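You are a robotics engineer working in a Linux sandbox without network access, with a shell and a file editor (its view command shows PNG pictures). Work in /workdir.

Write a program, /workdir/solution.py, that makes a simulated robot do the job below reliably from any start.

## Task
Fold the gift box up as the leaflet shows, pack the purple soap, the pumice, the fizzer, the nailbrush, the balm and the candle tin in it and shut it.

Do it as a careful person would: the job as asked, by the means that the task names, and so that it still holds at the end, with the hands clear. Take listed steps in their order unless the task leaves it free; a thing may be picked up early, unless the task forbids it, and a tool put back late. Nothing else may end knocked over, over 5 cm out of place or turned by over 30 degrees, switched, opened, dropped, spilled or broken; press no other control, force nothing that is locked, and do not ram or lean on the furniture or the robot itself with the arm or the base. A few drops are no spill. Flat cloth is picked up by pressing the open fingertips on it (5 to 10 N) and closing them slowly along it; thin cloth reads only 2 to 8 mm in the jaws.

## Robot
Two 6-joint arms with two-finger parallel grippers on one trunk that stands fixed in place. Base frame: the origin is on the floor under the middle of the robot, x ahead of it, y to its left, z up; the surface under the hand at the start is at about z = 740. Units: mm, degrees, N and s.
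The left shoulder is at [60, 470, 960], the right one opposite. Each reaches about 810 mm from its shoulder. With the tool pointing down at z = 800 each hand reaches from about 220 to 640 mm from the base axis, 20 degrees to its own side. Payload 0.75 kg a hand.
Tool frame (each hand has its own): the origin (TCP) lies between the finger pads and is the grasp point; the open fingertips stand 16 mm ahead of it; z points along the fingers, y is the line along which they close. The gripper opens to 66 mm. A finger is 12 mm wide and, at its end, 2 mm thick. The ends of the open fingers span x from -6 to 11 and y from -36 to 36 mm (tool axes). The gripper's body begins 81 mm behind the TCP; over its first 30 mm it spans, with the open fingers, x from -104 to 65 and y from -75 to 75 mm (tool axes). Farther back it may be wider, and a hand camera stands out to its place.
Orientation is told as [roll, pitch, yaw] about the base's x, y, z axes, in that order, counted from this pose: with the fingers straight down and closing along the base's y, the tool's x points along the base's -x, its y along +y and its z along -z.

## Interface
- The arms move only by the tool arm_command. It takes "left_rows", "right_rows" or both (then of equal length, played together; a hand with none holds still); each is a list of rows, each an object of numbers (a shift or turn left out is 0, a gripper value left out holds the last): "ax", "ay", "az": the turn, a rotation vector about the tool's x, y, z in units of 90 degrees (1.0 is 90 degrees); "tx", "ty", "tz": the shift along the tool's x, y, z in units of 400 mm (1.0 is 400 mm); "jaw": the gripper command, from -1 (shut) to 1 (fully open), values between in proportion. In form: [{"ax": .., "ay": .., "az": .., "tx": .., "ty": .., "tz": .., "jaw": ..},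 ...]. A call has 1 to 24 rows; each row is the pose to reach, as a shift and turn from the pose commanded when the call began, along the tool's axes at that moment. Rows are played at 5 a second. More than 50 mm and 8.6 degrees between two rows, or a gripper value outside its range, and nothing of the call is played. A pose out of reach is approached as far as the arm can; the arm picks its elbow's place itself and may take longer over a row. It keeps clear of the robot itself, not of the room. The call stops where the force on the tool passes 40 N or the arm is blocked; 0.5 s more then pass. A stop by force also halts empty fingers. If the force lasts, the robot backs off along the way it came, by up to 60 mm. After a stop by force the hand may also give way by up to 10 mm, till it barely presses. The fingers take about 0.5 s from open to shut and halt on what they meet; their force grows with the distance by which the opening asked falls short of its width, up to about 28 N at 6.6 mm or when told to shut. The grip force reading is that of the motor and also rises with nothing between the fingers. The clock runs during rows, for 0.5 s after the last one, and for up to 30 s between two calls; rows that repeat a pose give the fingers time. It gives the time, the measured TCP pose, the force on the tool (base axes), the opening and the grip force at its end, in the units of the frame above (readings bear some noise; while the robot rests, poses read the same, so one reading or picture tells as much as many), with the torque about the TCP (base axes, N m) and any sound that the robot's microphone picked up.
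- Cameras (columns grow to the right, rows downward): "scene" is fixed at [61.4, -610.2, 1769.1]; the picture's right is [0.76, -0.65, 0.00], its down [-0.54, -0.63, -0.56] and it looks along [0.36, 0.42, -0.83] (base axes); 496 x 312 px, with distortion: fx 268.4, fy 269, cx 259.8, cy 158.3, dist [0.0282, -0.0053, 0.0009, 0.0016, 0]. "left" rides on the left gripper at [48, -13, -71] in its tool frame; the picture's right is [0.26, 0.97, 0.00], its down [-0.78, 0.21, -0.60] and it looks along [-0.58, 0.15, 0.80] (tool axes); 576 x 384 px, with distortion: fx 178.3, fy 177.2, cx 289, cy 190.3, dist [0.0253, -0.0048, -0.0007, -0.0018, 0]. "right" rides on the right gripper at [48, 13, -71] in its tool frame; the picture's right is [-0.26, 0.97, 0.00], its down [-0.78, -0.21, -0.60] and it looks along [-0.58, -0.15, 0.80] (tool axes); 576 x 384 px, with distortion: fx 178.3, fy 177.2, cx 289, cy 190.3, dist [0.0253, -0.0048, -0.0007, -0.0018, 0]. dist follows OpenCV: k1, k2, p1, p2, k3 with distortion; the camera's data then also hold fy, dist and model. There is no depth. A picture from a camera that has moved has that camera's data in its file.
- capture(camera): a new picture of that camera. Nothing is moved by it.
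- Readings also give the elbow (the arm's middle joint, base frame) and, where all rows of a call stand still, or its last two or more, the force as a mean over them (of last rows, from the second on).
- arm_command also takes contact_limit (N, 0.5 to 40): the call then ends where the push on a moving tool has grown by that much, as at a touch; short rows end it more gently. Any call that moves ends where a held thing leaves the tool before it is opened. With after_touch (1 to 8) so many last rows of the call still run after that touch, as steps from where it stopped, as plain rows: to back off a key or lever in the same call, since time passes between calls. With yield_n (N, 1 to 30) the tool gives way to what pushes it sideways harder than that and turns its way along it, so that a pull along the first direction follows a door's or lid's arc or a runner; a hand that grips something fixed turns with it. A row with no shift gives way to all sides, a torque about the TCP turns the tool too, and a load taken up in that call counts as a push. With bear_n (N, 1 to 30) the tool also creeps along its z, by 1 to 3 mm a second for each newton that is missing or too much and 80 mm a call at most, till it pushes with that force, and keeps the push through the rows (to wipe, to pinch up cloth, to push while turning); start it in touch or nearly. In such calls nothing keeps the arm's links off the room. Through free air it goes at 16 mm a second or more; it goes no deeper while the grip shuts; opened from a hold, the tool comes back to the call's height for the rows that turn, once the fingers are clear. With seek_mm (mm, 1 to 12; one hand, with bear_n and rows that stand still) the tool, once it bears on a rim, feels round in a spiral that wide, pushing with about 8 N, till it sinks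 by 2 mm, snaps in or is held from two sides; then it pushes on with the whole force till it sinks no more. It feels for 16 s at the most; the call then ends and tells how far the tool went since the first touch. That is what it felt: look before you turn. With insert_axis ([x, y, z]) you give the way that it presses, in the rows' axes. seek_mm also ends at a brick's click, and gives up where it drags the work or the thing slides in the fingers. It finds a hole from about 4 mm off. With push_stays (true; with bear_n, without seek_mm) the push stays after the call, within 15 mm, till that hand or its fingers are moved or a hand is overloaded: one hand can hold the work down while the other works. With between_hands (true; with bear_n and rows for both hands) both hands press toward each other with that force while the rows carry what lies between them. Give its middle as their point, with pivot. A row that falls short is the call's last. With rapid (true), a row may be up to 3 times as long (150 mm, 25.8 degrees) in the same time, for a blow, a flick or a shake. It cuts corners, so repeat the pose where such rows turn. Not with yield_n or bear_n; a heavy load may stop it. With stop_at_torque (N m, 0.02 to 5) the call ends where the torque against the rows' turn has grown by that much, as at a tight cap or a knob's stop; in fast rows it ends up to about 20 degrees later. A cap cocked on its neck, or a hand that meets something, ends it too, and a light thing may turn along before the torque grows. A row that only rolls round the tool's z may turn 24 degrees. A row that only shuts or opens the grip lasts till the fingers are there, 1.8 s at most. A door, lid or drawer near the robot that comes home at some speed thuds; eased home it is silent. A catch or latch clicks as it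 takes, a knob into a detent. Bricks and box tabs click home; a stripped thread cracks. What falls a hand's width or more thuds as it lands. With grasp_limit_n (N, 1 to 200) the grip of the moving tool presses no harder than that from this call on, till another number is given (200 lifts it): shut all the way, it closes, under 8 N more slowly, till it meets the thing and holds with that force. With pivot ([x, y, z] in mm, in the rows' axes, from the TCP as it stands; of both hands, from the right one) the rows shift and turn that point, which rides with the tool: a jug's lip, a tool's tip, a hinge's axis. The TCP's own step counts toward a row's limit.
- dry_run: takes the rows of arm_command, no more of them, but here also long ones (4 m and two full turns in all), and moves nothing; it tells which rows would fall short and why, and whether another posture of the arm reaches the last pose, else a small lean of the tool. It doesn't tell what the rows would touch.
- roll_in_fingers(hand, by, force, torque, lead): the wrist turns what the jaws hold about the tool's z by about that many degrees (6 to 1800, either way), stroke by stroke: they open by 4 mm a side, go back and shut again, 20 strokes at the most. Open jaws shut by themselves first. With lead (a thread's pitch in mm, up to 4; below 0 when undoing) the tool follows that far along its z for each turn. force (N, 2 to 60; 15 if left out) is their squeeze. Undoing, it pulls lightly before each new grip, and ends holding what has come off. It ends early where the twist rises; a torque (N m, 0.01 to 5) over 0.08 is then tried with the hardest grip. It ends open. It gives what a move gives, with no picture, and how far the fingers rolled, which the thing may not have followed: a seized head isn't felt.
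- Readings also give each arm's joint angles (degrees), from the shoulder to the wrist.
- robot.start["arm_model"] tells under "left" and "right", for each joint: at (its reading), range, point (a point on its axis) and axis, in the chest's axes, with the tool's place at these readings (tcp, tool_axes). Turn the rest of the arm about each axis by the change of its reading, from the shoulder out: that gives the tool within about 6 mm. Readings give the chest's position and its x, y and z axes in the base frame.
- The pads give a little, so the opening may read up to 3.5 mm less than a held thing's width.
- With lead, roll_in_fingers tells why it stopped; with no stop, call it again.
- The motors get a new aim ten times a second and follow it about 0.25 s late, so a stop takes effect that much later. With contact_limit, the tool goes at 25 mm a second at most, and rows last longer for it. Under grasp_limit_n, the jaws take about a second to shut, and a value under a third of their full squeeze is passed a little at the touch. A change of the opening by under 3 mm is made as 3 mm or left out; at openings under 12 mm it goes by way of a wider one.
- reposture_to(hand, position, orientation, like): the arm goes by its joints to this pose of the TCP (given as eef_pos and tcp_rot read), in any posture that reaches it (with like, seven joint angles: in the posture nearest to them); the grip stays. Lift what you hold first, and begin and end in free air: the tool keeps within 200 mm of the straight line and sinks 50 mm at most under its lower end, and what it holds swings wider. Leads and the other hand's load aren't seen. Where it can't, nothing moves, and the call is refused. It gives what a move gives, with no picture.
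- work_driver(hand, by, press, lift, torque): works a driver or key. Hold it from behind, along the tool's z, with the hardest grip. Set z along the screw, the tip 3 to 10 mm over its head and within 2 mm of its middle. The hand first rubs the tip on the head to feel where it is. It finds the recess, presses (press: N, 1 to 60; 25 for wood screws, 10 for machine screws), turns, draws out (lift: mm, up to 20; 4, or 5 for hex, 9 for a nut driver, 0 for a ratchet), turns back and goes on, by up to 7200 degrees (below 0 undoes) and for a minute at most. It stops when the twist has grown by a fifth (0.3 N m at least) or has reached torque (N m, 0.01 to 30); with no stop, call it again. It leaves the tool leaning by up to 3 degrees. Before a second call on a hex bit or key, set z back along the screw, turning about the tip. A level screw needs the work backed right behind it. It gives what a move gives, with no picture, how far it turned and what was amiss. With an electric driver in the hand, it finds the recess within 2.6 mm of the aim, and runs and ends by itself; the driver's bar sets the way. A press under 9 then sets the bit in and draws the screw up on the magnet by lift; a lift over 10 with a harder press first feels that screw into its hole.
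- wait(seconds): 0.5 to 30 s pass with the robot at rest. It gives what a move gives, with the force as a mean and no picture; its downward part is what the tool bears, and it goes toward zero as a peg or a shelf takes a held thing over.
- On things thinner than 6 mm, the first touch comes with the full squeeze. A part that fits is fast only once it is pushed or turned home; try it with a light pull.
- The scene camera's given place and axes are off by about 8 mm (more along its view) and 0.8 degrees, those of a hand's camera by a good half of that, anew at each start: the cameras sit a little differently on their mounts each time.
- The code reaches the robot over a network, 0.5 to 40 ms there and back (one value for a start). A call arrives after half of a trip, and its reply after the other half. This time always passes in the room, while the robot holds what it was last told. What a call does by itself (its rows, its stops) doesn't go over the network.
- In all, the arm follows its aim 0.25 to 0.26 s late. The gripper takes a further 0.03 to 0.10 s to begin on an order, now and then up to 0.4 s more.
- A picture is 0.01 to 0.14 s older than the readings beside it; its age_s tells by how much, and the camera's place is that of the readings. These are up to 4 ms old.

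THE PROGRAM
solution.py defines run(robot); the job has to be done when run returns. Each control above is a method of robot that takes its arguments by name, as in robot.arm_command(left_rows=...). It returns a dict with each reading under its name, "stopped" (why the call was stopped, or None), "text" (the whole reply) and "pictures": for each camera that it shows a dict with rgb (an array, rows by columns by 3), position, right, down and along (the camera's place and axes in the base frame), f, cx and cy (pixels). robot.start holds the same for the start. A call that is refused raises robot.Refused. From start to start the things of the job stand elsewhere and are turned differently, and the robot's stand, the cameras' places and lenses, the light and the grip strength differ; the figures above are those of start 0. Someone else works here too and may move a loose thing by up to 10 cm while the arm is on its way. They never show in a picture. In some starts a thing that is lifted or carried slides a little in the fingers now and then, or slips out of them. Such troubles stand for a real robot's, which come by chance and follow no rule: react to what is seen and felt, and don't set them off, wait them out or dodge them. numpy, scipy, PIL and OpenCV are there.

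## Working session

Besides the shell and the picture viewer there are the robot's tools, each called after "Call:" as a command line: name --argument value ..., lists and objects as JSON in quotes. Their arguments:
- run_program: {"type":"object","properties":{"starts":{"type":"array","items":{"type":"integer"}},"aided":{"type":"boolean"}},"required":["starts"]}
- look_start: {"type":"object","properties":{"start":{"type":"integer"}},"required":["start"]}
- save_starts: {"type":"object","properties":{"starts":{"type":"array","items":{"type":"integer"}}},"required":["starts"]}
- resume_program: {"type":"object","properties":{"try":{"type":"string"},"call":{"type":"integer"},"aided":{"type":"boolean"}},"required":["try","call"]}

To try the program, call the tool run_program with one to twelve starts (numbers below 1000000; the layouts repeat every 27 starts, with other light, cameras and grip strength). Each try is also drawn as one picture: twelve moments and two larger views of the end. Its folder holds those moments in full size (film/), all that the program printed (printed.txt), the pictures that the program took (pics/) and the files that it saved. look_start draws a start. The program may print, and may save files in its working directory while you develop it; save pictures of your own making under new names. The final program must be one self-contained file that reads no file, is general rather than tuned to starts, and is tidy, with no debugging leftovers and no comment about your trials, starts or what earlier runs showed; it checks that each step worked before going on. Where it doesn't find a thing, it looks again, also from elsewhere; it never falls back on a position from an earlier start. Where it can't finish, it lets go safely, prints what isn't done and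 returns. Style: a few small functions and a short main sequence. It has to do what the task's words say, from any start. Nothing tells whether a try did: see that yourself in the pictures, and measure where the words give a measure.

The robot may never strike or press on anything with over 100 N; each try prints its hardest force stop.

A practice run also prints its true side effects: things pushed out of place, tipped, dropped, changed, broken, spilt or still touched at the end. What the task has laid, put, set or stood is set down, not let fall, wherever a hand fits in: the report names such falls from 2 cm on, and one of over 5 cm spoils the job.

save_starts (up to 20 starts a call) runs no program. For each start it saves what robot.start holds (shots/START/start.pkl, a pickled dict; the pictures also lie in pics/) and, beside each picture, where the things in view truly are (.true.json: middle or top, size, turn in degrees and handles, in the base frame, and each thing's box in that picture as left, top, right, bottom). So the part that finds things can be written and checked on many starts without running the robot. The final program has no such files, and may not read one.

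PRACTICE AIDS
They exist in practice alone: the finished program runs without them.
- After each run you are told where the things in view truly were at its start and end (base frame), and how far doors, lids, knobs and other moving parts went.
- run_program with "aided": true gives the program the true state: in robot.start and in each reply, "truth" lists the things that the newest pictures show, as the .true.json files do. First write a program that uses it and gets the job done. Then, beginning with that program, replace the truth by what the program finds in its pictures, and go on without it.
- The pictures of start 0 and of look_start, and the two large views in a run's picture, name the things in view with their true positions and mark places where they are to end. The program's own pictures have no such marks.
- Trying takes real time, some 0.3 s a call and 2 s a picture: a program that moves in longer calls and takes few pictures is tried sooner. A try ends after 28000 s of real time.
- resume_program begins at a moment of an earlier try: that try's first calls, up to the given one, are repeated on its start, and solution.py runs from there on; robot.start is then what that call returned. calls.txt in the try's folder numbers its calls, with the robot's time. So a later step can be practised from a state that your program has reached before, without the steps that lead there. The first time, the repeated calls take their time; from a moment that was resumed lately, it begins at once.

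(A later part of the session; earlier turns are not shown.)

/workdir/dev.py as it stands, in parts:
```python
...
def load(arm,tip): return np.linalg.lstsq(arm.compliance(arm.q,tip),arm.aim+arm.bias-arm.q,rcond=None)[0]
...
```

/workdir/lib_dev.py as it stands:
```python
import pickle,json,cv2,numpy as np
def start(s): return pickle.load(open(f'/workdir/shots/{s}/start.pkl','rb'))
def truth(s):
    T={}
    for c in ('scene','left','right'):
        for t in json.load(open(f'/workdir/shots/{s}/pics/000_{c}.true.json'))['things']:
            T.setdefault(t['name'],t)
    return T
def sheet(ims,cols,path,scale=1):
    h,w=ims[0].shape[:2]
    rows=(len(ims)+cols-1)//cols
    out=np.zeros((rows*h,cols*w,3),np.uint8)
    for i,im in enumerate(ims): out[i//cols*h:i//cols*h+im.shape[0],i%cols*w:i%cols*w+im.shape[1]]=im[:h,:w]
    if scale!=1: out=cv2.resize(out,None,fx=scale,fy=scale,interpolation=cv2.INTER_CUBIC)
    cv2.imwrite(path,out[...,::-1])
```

Call:
run_program --starts '[28,36,39,45,46,51]' --aided true

```text
start 28: the program ran to its end; ended at 29 s after 30 calls; force stops 0; side effects: none; picture: runs/069_start28/film.png
truly, at the start (base frame, mm): gift box middle [373.0, -4.0, 741.0], turned 37.0 degrees; purple soap middle [493.0, 334.0, 750.0], turned 136.0 degrees; gift box inside top [372.0, -3.0, 743.0], turned 37.0 degrees; pumice middle [632.0, 357.0, 750.0], turned 140.0 degrees; fizzer middle [334.0, -420.0, 749.0], turned -132.0 degrees; nailbrush middle [441.0, -279.0, 751.0], turned 27.0 degrees; balm middle [538.0, 241.0, 749.0], turned 61.0 degrees; candle tin middle [639.0, -426.0, 749.0], turned -173.0 degrees; gift box back wall middle [303.0, 90.0, 741.0], turned to -0.0 degrees (shut 90.0, open 0.0); gift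 box right back ear middle [393.0, 157.0, 741.0], turned to 0.0 degrees (shut 90.0, open 0.0); gift box lid middle [236.0, 180.0, 741.0], turned to -0.0 degrees (shut 90.0, open 0.0); gift box right lid wing middle [316.0, 244.0, 741.0], turned to 0.0 degrees (shut 90.0, open 0.0); gift box right side middle [463.0, 63.0, 741.0], turned to -0.0 degrees (shut 90.0, open 0.0); gift box left back ear middle [213.0, 23.0, 741.0], turned to 0.0 degrees (shut 90.0, open 0.0); gift box left lid wing middle [152.0, 122.0, 741.0], turned to 0.0 degrees (shut 90.0, open 0.0); gift box left side middle [283.0, -71.0, 741.0], turned to 0.0 degrees (shut 90.0, open 0.0)
truly, at the end (base frame, mm): gift box middle [373.0, -4.0, 741.0], turned 37.0 degrees; purple soap middle [493.0, 334.0, 750.0], turned 136.0 degrees; gift box inside top [372.0, -3.0, 743.0], turned 37.0 degrees; pumice middle [632.0, 357.0, 750.0], turned 140.0 degrees; fizzer middle [334.0, -420.0, 749.0], turned -132.0 degrees; nailbrush middle [441.0, -279.0, 751.0], turned 27.0 degrees; balm middle [538.0, 241.0, 749.0], turned 61.0 degrees; candle tin middle [639.0, -426.0, 749.0], turned -173.0 degrees; gift box left front ear middle [353.0, -165.0, 741.0], turned to -0.0 degrees (shut 90.0, open 0.0); gift box right back ear middle [393.0, 157.0, 741.0], turned to 0.0 degrees (shut 90.0, open 0.0); gift box right lid wing middle [316.0, 244.0, 741.0], turned to 0.0 degrees (shut 90.0, open 0.0); gift box wall top middle [460.0, -121.0, 741.0], turned to -0.0 degrees (shut 90.0, open 0.0); gift box inner wall middle [477.0, -144.0, 741.0], turned to -0.0 degrees (shut 90.0, open 0.0); gift box front wall middle [443.0, -98.0, 741.0], turned to -0.0 degrees (shut 90.0, open 0.0); gift box back wall middle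 [303.0, 90.0, 741.0], turned to -0.0 degrees (shut 90.0, open 0.0); gift box lid middle [236.0, 180.0, 741.0], turned to -0.0 degrees (shut 90.0, open 0.0)
truly, parts that move: gift box back wall turns from 90 (shut) to 0 (open) degrees: -0 at the start, -0 to -0 on the way, -0 at the end; gift box right back ear turns from 90 (shut) to 0 (open) degrees: 0 at the start, 0 to 0 on the way, 0 at the end; gift box lid turns from 90 (shut) to 0 (open) degrees: -0 at the start, -0 to -0 on the way, -0 at the end; gift box right lid wing turns from 90 (shut) to 0 (open) degrees: 0 at the start, 0 to 0 on the way, 0 at the end; gift box right side turns from 90 (shut) to 0 (open) degrees: -0 at the start, -0 to -0 on the way, -0 at the end; gift box left back ear turns from 90 (shut) to 0 (open) degrees: 0 at the start, 0 to 0 on the way, 0 at the end; gift box left lid wing turns from 90 (shut) to 0 (open) degrees: 0 at the start, 0 to 0 on the way, 0 at the end; gift box left side turns from 90 (shut) to 0 (open) degrees: 0 at the start, 0 to 0 on the way, 0 at the end
1798245927.7314975
1798245972.0762255

start 36: the program ran to its end; ended at 31 s after 30 calls; force stops 0; side effects: none; picture: runs/069_start36/film.png
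truly, at the start (base frame, mm): gift box middle [394.0, 148.0, 741.0], turned 150.0 degrees; purple soap middle [615.0, 486.0, 750.0], turned -102.0 degrees; gift box inside top [393.0, 146.0, 743.0], turned 150.0 degrees; pumice middle [519.0, 473.0, 750.0], turned -13.0 degrees; fizzer middle [464.0, -285.0, 749.0], turned 152.0 degrees; nailbrush middle [241.0, -308.0, 751.0], turned -153.0 degrees; balm middle [713.0, 289.0, 749.0], turned -41.0 degrees; candle tin middle [337.0, -308.0, 749.0], turned -41.0 degrees; gift box right side middle [296.0, 203.0, 741.0], turned to 0.0 degrees (shut 90.0, open 0.0); gift box front wall middle [451.0, 250.0, 741.0], turned to -0.0 degrees (shut 90.0, open 0.0); gift box right front ear middle [354.0, 305.0, 741.0], turned to -0.0 degrees (shut 90.0, open 0.0); gift box wall top middle [466.0, 275.0, 741.0], turned to -0.0 degrees (shut 90.0, open 0.0); gift box lid middle [281.0, -52.0, 741.0], turned to 0.0 degrees (shut 90.0, open 0.0); gift box inner wall middle [480.0, 300.0, 741.0], turned to 0.0 degrees (shut 90.0, open 0.0); gift box back wall middle [336.0, 46.0, 741.0], turned to -0.0 degrees (shut 90.0, open 0.0); gift box right back ear middle [239.0, 101.0, 741.0], turned to 0.0 degrees (shut 90.0, open 0.0)
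truly, at the end (base frame, mm): gift box middle [394.0, 148.0, 741.0], turned 150.0 degrees; purple soap middle [615.0, 486.0, 750.0], turned -102.0 degrees; gift box inside top [393.0, 146.0, 743.0], turned 150.0 degrees; pumice middle [519.0, 473.0, 750.0], turned -13.0 degrees; fizzer middle [464.0, -285.0, 749.0], turned 152.0 degrees; nailbrush middle [241.0, -308.0, 751.0], turned -153.0 degrees; balm middle [713.0, 289.0, 749.0], turned -41.0 degrees; candle tin middle [337.0, -308.0, 749.0], turned -41.0 degrees; gift box left lid wing middle [368.0, -105.0, 741.0], turned to 0.0 degrees (shut 90.0, open 0.0); gift box right side middle [296.0, 203.0, 741.0], turned to 0.0 degrees (shut 90.0, open 0.0); gift box front wall middle [451.0, 250.0, 741.0], turned to -0.0 degrees (shut 90.0, open 0.0); gift box wall top middle [466.0, 275.0, 741.0], turned to -0.0 degrees (shut 90.0, open 0.0); gift box right front ear middle [354.0, 305.0, 741.0], turned to -0.0 degrees (shut 90.0, open 0.0); gift box left side middle [491.0, 92.0, 741.0], turned to 0.0 degrees (shut 90.0, open 0.0); gift box back wall middle [336.0, 46.0, 741.0], turned to -0.0 degrees (shut 90.0, open 0.0); gift box inner wall middle [480.0, 300.0, 741.0], turned to 0.0 degrees (shut 90.0, open 0.0)
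truly, parts that move: gift box right side turns from 90 (shut) to 0 (open) degrees: 0 at the start, 0 to 0 on the way, 0 at the end; gift box front wall turns from 90 (shut) to 0 (open) degrees: -0 at the start, -0 to -0 on the way, -0 at the end; gift box right front ear turns from 90 (shut) to 0 (open) degrees: -0 at the start, -0 to -0 on the way, -0 at the end; gift box wall top turns from 90 (shut) to 0 (open) degrees: -0 at the start, -0 to -0 on the way, -0 at the end; gift box lid turns from 90 (shut) to 0 (open) degrees: 0 at the start, 0 to 0 on the way, 0 at the end; gift box inner wall turns from 90 (shut) to 0 (open) degrees: 0 at the start, 0 to 0 on the way, 0 at the end; gift box back wall turns from 90 (shut) to 0 (open) degrees: -0 at the start, -0 to -0 on the way, -0 at the end; gift box right back ear turns from 90 (shut) to 0 (open) degrees: 0 at the start, 0 to 0 on the way, 0 at the end
1798245928.6487823
1798245974.7828624

start 39: the program ran to its end; ended at 31 s after 30 calls; force stops 0; side effects: none; picture: runs/069_start39/film.png
truly, at the start (base frame, mm): gift box middle [421.0, -205.0, 741.0], turned 5.0 degrees; purple soap middle [631.0, 183.0, 750.0], turned 120.0 degrees; gift box inside top [421.0, -204.0, 743.0], turned 5.0 degrees; pumice middle [346.0, 228.0, 750.0], turned -105.0 degrees; fizzer middle [316.0, -410.0, 749.0], turned 91.0 degrees; nailbrush middle [387.0, -510.0, 751.0], turned -133.0 degrees; balm middle [587.0, 279.0, 749.0], turned -103.0 degrees; candle tin middle [580.0, -466.0, 749.0], turned 105.0 degrees; gift box front wall middle [432.0, -322.0, 741.0], turned to -0.0 degrees (shut 90.0, open 0.0); gift box wall top middle [435.0, -351.0, 741.0], turned to -0.0 degrees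 (shut 90.0, open 0.0); gift box left front ear middle [321.0, -333.0, 741.0], turned to -0.0 degrees (shut 90.0, open 0.0); gift box lid middle [400.0, 23.0, 741.0], turned to 0.0 degrees (shut 90.0, open 0.0); gift box left lid wing middle [298.0, 17.0, 741.0], turned to 0.0 degrees (shut 90.0, open 0.0); gift box inner wall middle [438.0, -379.0, 741.0], turned to 0.0 degrees (shut 90.0, open 0.0); gift box lid flap middle [389.0, 130.0, 741.0], turned to 0.0 degrees (shut 90.0, open 0.0); gift box back wall middle [410.0, -89.0, 741.0], turned to -0.0 degrees (shut 90.0, open 0.0)
truly, at the end (base frame, mm): gift box middle [421.0, -205.0, 741.0], turned 5.0 degrees; purple soap middle [631.0, 183.0, 750.0], turned 120.0 degrees; gift box inside top [421.0, -204.0, 743.0], turned 5.0 degrees; pumice middle [346.0, 228.0, 750.0], turned -105.0 degrees; fizzer middle [316.0, -410.0, 749.0], turned 91.0 degrees; nailbrush middle [387.0, -510.0, 751.0], turned -133.0 degrees; balm middle [587.0, 279.0, 749.0], turned -103.0 degrees; candle tin middle [580.0, -466.0, 749.0], turned 105.0 degrees; gift box lid flap middle [389.0, 130.0, 741.0], turned to 0.0 degrees (shut 90.0, open 0.0); gift box left side middle [309.0, -216.0, 741.0], turned to 0.0 degrees (shut 90.0, open 0.0); gift box back wall middle [410.0, -89.0, 741.0], turned to -0.0 degrees (shut 90.0, open 0.0); gift box left back ear middle [299.0, -100.0, 741.0], turned to 0.0 degrees (shut 90.0, open 0.0); gift box front wall middle [432.0, -322.0, 741.0], turned to -0.0 degrees (shut 90.0, open 0.0); gift box right side middle [533.0, -195.0, 741.0], turned to 0.0 degrees (shut 90.0, open 0.0); gift box left front ear middle [321.0, -333.0, 741.0], turned to -0.0 degrees (shut 90.0, open 0.0); gift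 box lid middle [400.0, 23.0, 741.0], turned to 0.0 degrees (shut 90.0, open 0.0)
truly, parts that move: gift box front wall turns from 90 (shut) to 0 (open) degrees: -0 at the start, -0 to -0 on the way, -0 at the end; gift box wall top turns from 90 (shut) to 0 (open) degrees: -0 at the start, -0 to -0 on the way, -0 at the end; gift box left front ear turns from 90 (shut) to 0 (open) degrees: -0 at the start, -0 to -0 on the way, -0 at the end; gift box lid turns from 90 (shut) to 0 (open) degrees: 0 at the start, 0 to 0 on the way, 0 at the end; gift box left lid wing turns from 90 (shut) to 0 (open) degrees: 0 at the start, 0 to 0 on the way, 0 at the end; gift box inner wall turns from 90 (shut) to 0 (open) degrees: 0 at the start, 0 to 0 on the way, 0 at the end; gift box lid flap turns from 90 (shut) to 0 (open) degrees: 0 at the start, 0 to 0 on the way, 0 at the end; gift box back wall turns from 90 (shut) to 0 (open) degrees: -0 at the start, -0 to -0 on the way, -0 at the end
1798245927.9546
1798245974.6749995

start 45: the program ran to its end; ended at 30 s after 30 calls; force stops 0; side effects: none; picture: runs/069_start45/film.png
truly, at the start (base frame, mm): gift box middle [355.0, -141.0, 741.0], turned -26.0 degrees; purple soap middle [362.0, 283.0, 750.0], turned 112.0 degrees; gift box inside top [356.0, -139.0, 743.0], turned -26.0 degrees; pumice middle [413.0, 460.0, 750.0], turned -154.0 degrees; fizzer middle [421.0, -385.0, 749.0], turned -157.0 degrees; nailbrush middle [686.0, -296.0, 751.0], turned -33.0 degrees; balm middle [444.0, 265.0, 749.0], turned 26.0 degrees; candle tin middle [540.0, -451.0, 749.0], turned -148.0 degrees; gift box left lid wing middle [367.0, 113.0, 741.0], turned to 0.0 degrees (shut 90.0, open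 0.0); gift box left back ear middle [307.0, 14.0, 741.0], turned to 0.0 degrees (shut 90.0, open 0.0); gift box lid middle [457.0, 65.0, 741.0], turned to 0.0 degrees (shut 90.0, open 0.0); gift box back wall middle [407.0, -35.0, 741.0], turned to -0.0 degrees (shut 90.0, open 0.0); gift box right side middle [456.0, -190.0, 741.0], turned to 0.0 degrees (shut 90.0, open 0.0); gift box right front ear middle [404.0, -296.0, 741.0], turned to -0.0 degrees (shut 90.0, open 0.0); gift box front wall middle [303.0, -246.0, 741.0], turned to -0.0 degrees (shut 90.0, open 0.0); gift box wall top middle [291.0, -272.0, 741.0], turned to -0.0 degrees (shut 90.0, open 0.0)
truly, at the end (base frame, mm): gift box middle [355.0, -141.0, 741.0], turned -26.0 degrees; purple soap middle [362.0, 283.0, 750.0], turned 112.0 degrees; gift box inside top [356.0, -139.0, 743.0], turned -26.0 degrees; pumice middle [413.0, 460.0, 750.0], turned -154.0 degrees; fizzer middle [421.0, -385.0, 749.0], turned -157.0 degrees; nailbrush middle [686.0, -296.0, 751.0], turned -33.0 degrees; balm middle [444.0, 265.0, 749.0], turned 26.0 degrees; candle tin middle [540.0, -451.0, 749.0], turned -148.0 degrees; gift box right side middle [456.0, -190.0, 741.0], turned to 0.0 degrees (shut 90.0, open 0.0); gift box left lid wing middle [367.0, 113.0, 741.0], turned to 0.0 degrees (shut 90.0, open 0.0); gift box front wall middle [303.0, -246.0, 741.0], turned to -0.0 degrees (shut 90.0, open 0.0); gift box right front ear middle [404.0, -296.0, 741.0], turned to -0.0 degrees (shut 90.0, open 0.0); gift box wall top middle [291.0, -272.0, 741.0], turned to -0.0 degrees (shut 90.0, open 0.0); gift box lid flap middle [504.0, 161.0, 741.0], turned to 0.0 degrees (shut 90.0, open 0.0); gift box lid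 middle [457.0, 65.0, 741.0], turned to 0.0 degrees (shut 90.0, open 0.0); gift box inner wall middle [278.0, -297.0, 741.0], turned to 0.0 degrees (shut 90.0, open 0.0)
truly, parts that move: gift box left lid wing turns from 90 (shut) to 0 (open) degrees: 0 at the start, 0 to 0 on the way, 0 at the end; gift box left back ear turns from 90 (shut) to 0 (open) degrees: 0 at the start, 0 to 0 on the way, 0 at the end; gift box lid turns from 90 (shut) to 0 (open) degrees: 0 at the start, 0 to 0 on the way, 0 at the end; gift box back wall turns from 90 (shut) to 0 (open) degrees: -0 at the start, -0 to -0 on the way, -0 at the end; gift box right side turns from 90 (shut) to 0 (open) degrees: 0 at the start, 0 to 0 on the way, 0 at the end; gift box right front ear turns from 90 (shut) to 0 (open) degrees: -0 at the start, -0 to -0 on the way, -0 at the end; gift box front wall turns from 90 (shut) to 0 (open) degrees: -0 at the start, -0 to -0 on the way, -0 at the end; gift box wall top turns from 90 (shut) to 0 (open) degrees: -0 at the start, -0 to -0 on the way, -0 at the end
1798245957.4377728
1798246000.850211

start 46: the program ran to its end; ended at 30 s after 30 calls; force stops 0; side effects: none; picture: runs/069_start46/film.png
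truly, at the start (base frame, mm): gift box middle [409.0, -84.0, 741.0], turned 40.0 degrees; purple soap middle [590.0, 319.0, 750.0], turned -175.0 degrees; gift box inside top [408.0, -83.0, 743.0], turned 40.0 degrees; pumice middle [409.0, 332.0, 750.0], turned 27.0 degrees; fizzer middle [394.0, -422.0, 749.0], turned 0.0 degrees; nailbrush middle [323.0, -370.0, 751.0], turned -123.0 degrees; balm middle [506.0, 321.0, 749.0], turned 164.0 degrees; candle tin middle [525.0, -338.0, 749.0], turned -157.0 degrees; gift box right lid wing middle [338.0, 160.0, 741.0], turned to 0.0 degrees (shut 90.0, open 0.0); gift box left front ear middle [399.0, -246.0, 741.0], turned to -0.0 degrees (shut 90.0, open 0.0); gift box left side middle [323.0, -156.0, 741.0], turned to 0.0 degrees (shut 90.0, open 0.0); gift box lid middle [262.0, 92.0, 741.0], turned to 0.0 degrees (shut 90.0, open 0.0); gift box right back ear middle [420.0, 77.0, 741.0], turned to 0.0 degrees (shut 90.0, open 0.0); gift box back wall middle [334.0, 6.0, 741.0], turned to -0.0 degrees (shut 90.0, open 0.0); gift box front wall middle [485.0, -174.0, 741.0], turned to -0.0 degrees (shut 90.0, open 0.0); gift box lid flap middle [193.0, 174.0, 741.0], turned to 0.0 degrees (shut 90.0, open 0.0)
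truly, at the end (base frame, mm): gift box middle [409.0, -84.0, 741.0], turned 40.0 degrees; purple soap middle [590.0, 319.0, 750.0], turned -175.0 degrees; gift box inside top [408.0, -83.0, 743.0], turned 40.0 degrees; pumice middle [409.0, 332.0, 750.0], turned 27.0 degrees; fizzer middle [394.0, -422.0, 749.0], turned 0.0 degrees; nailbrush middle [323.0, -370.0, 751.0], turned -123.0 degrees; balm middle [506.0, 321.0, 749.0], turned 164.0 degrees; candle tin middle [525.0, -338.0, 749.0], turned -157.0 degrees; gift box right lid wing middle [338.0, 160.0, 741.0], turned to 0.0 degrees (shut 90.0, open 0.0); gift box left front ear middle [399.0, -246.0, 741.0], turned to -0.0 degrees (shut 90.0, open 0.0); gift box left side middle [323.0, -156.0, 741.0], turned to 0.0 degrees (shut 90.0, open 0.0); gift box front wall middle [485.0, -174.0, 741.0], turned to -0.0 degrees (shut 90.0, open 0.0); gift box wall top middle [503.0, -196.0, 741.0], turned to -0.0 degrees (shut 90.0, open 0.0); gift box right back ear middle [420.0, 77.0, 741.0], turned to 0.0 degrees (shut 90.0, open 0.0); gift box inner wall middle [522.0, -218.0, 741.0], turned to 0.0 degrees (shut 90.0, open 0.0); gift box lid middle [262.0, 92.0, 741.0], turned to 0.0 degrees (shut 90.0, open 0.0)
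truly, parts that move: gift box right lid wing turns from 90 (shut) to 0 (open) degrees: 0 at the start, 0 to 0 on the way, 0 at the end; gift box left front ear turns from 90 (shut) to 0 (open) degrees: -0 at the start, -0 to -0 on the way, -0 at the end; gift box left side turns from 90 (shut) to 0 (open) degrees: 0 at the start, 0 to 0 on the way, 0 at the end; gift box lid turns from 90 (shut) to 0 (open) degrees: 0 at the start, 0 to 0 on the way, 0 at the end; gift box right back ear turns from 90 (shut) to 0 (open) degrees: 0 at the start, 0 to 0 on the way, 0 at the end; gift box back wall turns from 90 (shut) to 0 (open) degrees: -0 at the start, -0 to -0 on the way, -0 at the end; gift box front wall turns from 90 (shut) to 0 (open) degrees: -0 at the start, -0 to -0 on the way, -0 at the end; gift box lid flap turns from 90 (shut) to 0 (open) degrees: 0 at the start, 0 to 0 on the way, 0 at the end
1798245928.9166362
1798245973.408382

start 51: the program ran to its end; ended at 29 s after 30 calls; force stops 0; side effects: none; picture: runs/069_start51/film.png
truly, at the start (base frame, mm): gift box middle [343.0, 85.0, 741.0], turned -173.0 degrees; purple soap middle [550.0, 518.0, 750.0], turned 18.0 degrees; gift box inside top [344.0, 83.0, 743.0], turned -173.0 degrees; pumice middle [442.0, 331.0, 750.0], turned 11.0 degrees; fizzer middle [288.0, -316.0, 749.0], turned 93.0 degrees; balm middle [592.0, 297.0, 749.0], turned 79.0 degrees; candle tin middle [416.0, -317.0, 749.0], turned 3.0 degrees; gift box back wall middle [358.0, -31.0, 741.0], turned to -0.0 degrees (shut 90.0, open 0.0); gift box lid middle [372.0, -143.0, 741.0], turned to 0.0 degrees (shut 90.0, open 0.0); gift box right lid wing middle [271.0, -159.0, 741.0],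 turned to 0.0 degrees (shut 90.0, open 0.0); gift box right back ear middle [247.0, -45.0, 741.0], turned to 0.0 degrees (shut 90.0, open 0.0); gift box left lid wing middle [473.0, -133.0, 741.0], turned to 0.0 degrees (shut 90.0, open 0.0); gift box left back ear middle [469.0, -17.0, 741.0], turned to 0.0 degrees (shut 90.0, open 0.0); gift box lid flap middle [385.0, -249.0, 741.0], turned to 0.0 degrees (shut 90.0, open 0.0); gift box right side middle [232.0, 71.0, 741.0], turned to 0.0 degrees (shut 90.0, open 0.0); gift box left front ear middle [440.0, 215.0, 741.0], turned to -0.0 degrees (shut 90.0, open 0.0)
truly, at the end (base frame, mm): gift box middle [343.0, 85.0, 741.0], turned -173.0 degrees; purple soap middle [550.0, 518.0, 750.0], turned 18.0 degrees; gift box inside top [344.0, 83.0, 743.0], turned -173.0 degrees; pumice middle [442.0, 331.0, 750.0], turned 11.0 degrees; fizzer middle [288.0, -316.0, 749.0], turned 93.0 degrees; nailbrush middle [541.0, -317.0, 751.0], turned 138.0 degrees; balm middle [592.0, 297.0, 749.0], turned 79.0 degrees; candle tin middle [416.0, -317.0, 749.0], turned 3.0 degrees; gift box lid middle [372.0, -143.0, 741.0], turned to 0.0 degrees (shut 90.0, open 0.0); gift box front wall middle [329.0, 201.0, 741.0], turned to -0.0 degrees (shut 90.0, open 0.0); gift box lid flap middle [385.0, -249.0, 741.0], turned to 0.0 degrees (shut 90.0, open 0.0); gift box left front ear middle [440.0, 215.0, 741.0], turned to -0.0 degrees (shut 90.0, open 0.0); gift box wall top middle [325.0, 230.0, 741.0], turned to -0.0 degrees (shut 90.0, open 0.0); gift box inner wall middle [322.0, 258.0, 741.0], turned to 0.0 degrees (shut 90.0, open 0.0); gift box left lid wing middle [473.0, -133.0, 741.0], turned to 0.0 degrees (shut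 90.0, open 0.0); gift box left side middle [455.0, 99.0, 741.0], turned to 0.0 degrees (shut 90.0, open 0.0)
truly, parts that move: gift box back wall turns from 90 (shut) to 0 (open) degrees: -0 at the start, -0 to -0 on the way, -0 at the end; gift box lid turns from 90 (shut) to 0 (open) degrees: 0 at the start, 0 to 0 on the way, 0 at the end; gift box right lid wing turns from 90 (shut) to 0 (open) degrees: 0 at the start, 0 to 0 on the way, 0 at the end; gift box right back ear turns from 90 (shut) to 0 (open) degrees: 0 at the start, 0 to 0 on the way, 0 at the end; gift box left lid wing turns from 90 (shut) to 0 (open) degrees: 0 at the start, 0 to 0 on the way, 0 at the end; gift box left back ear turns from 90 (shut) to 0 (open) degrees: 0 at the start, 0 to 0 on the way, 0 at the end; gift box lid flap turns from 90 (shut) to 0 (open) degrees: 0 at the start, 0 to 0 on the way, 0 at the end; gift box right side turns from 90 (shut) to 0 (open) degrees: 0 at the start, 0 to 0 on the way, 0 at the end
1798245959.3719382
1798246000.0616314
```

```bash
cd /workdir; python3 - <<'E'
from lib_dev import *
ims=[]
for s,ix in ((28,(2,5,6,9)),(36,(3,4,7,12)),(45,(2,5,6,10))):
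    L=pickle.load(open('runs/069_start%d/log.pkl'%s,'rb'))
    for i in ix: ims.append(cv2.rotate(L[i]['pic']['rgb'],cv2.ROTATE_180))
sheet(ims,4,'v/a.png',0.8)
ims=[]
for r,ix in (('058_start0',(10,20,22)),('067_start0',(3,12,25)),('069_start51',(6,)),('069_start39',(7,)),('069_start46',(9,))):
    L=pickle.load(open('runs/%s/log.pkl'%r,'rb'))
    for i in ix:
        f=cv2.rotate(L[i]['pic']['rgb'],cv2.ROTATE_180).astype(np.float32);m=(f[...,0]+f[...,2]-2*f[...,1])/(f[...,1]+60)
        ims.append(cv2.applyColorMap(np.clip((m+.1)/.7*255,0,255).astype(np.uint8),cv2.COLORMAP_TURBO)[...,::-1])
sheet(ims,3,'v/b.png',0.8)
E
```

```text
(no output)
```

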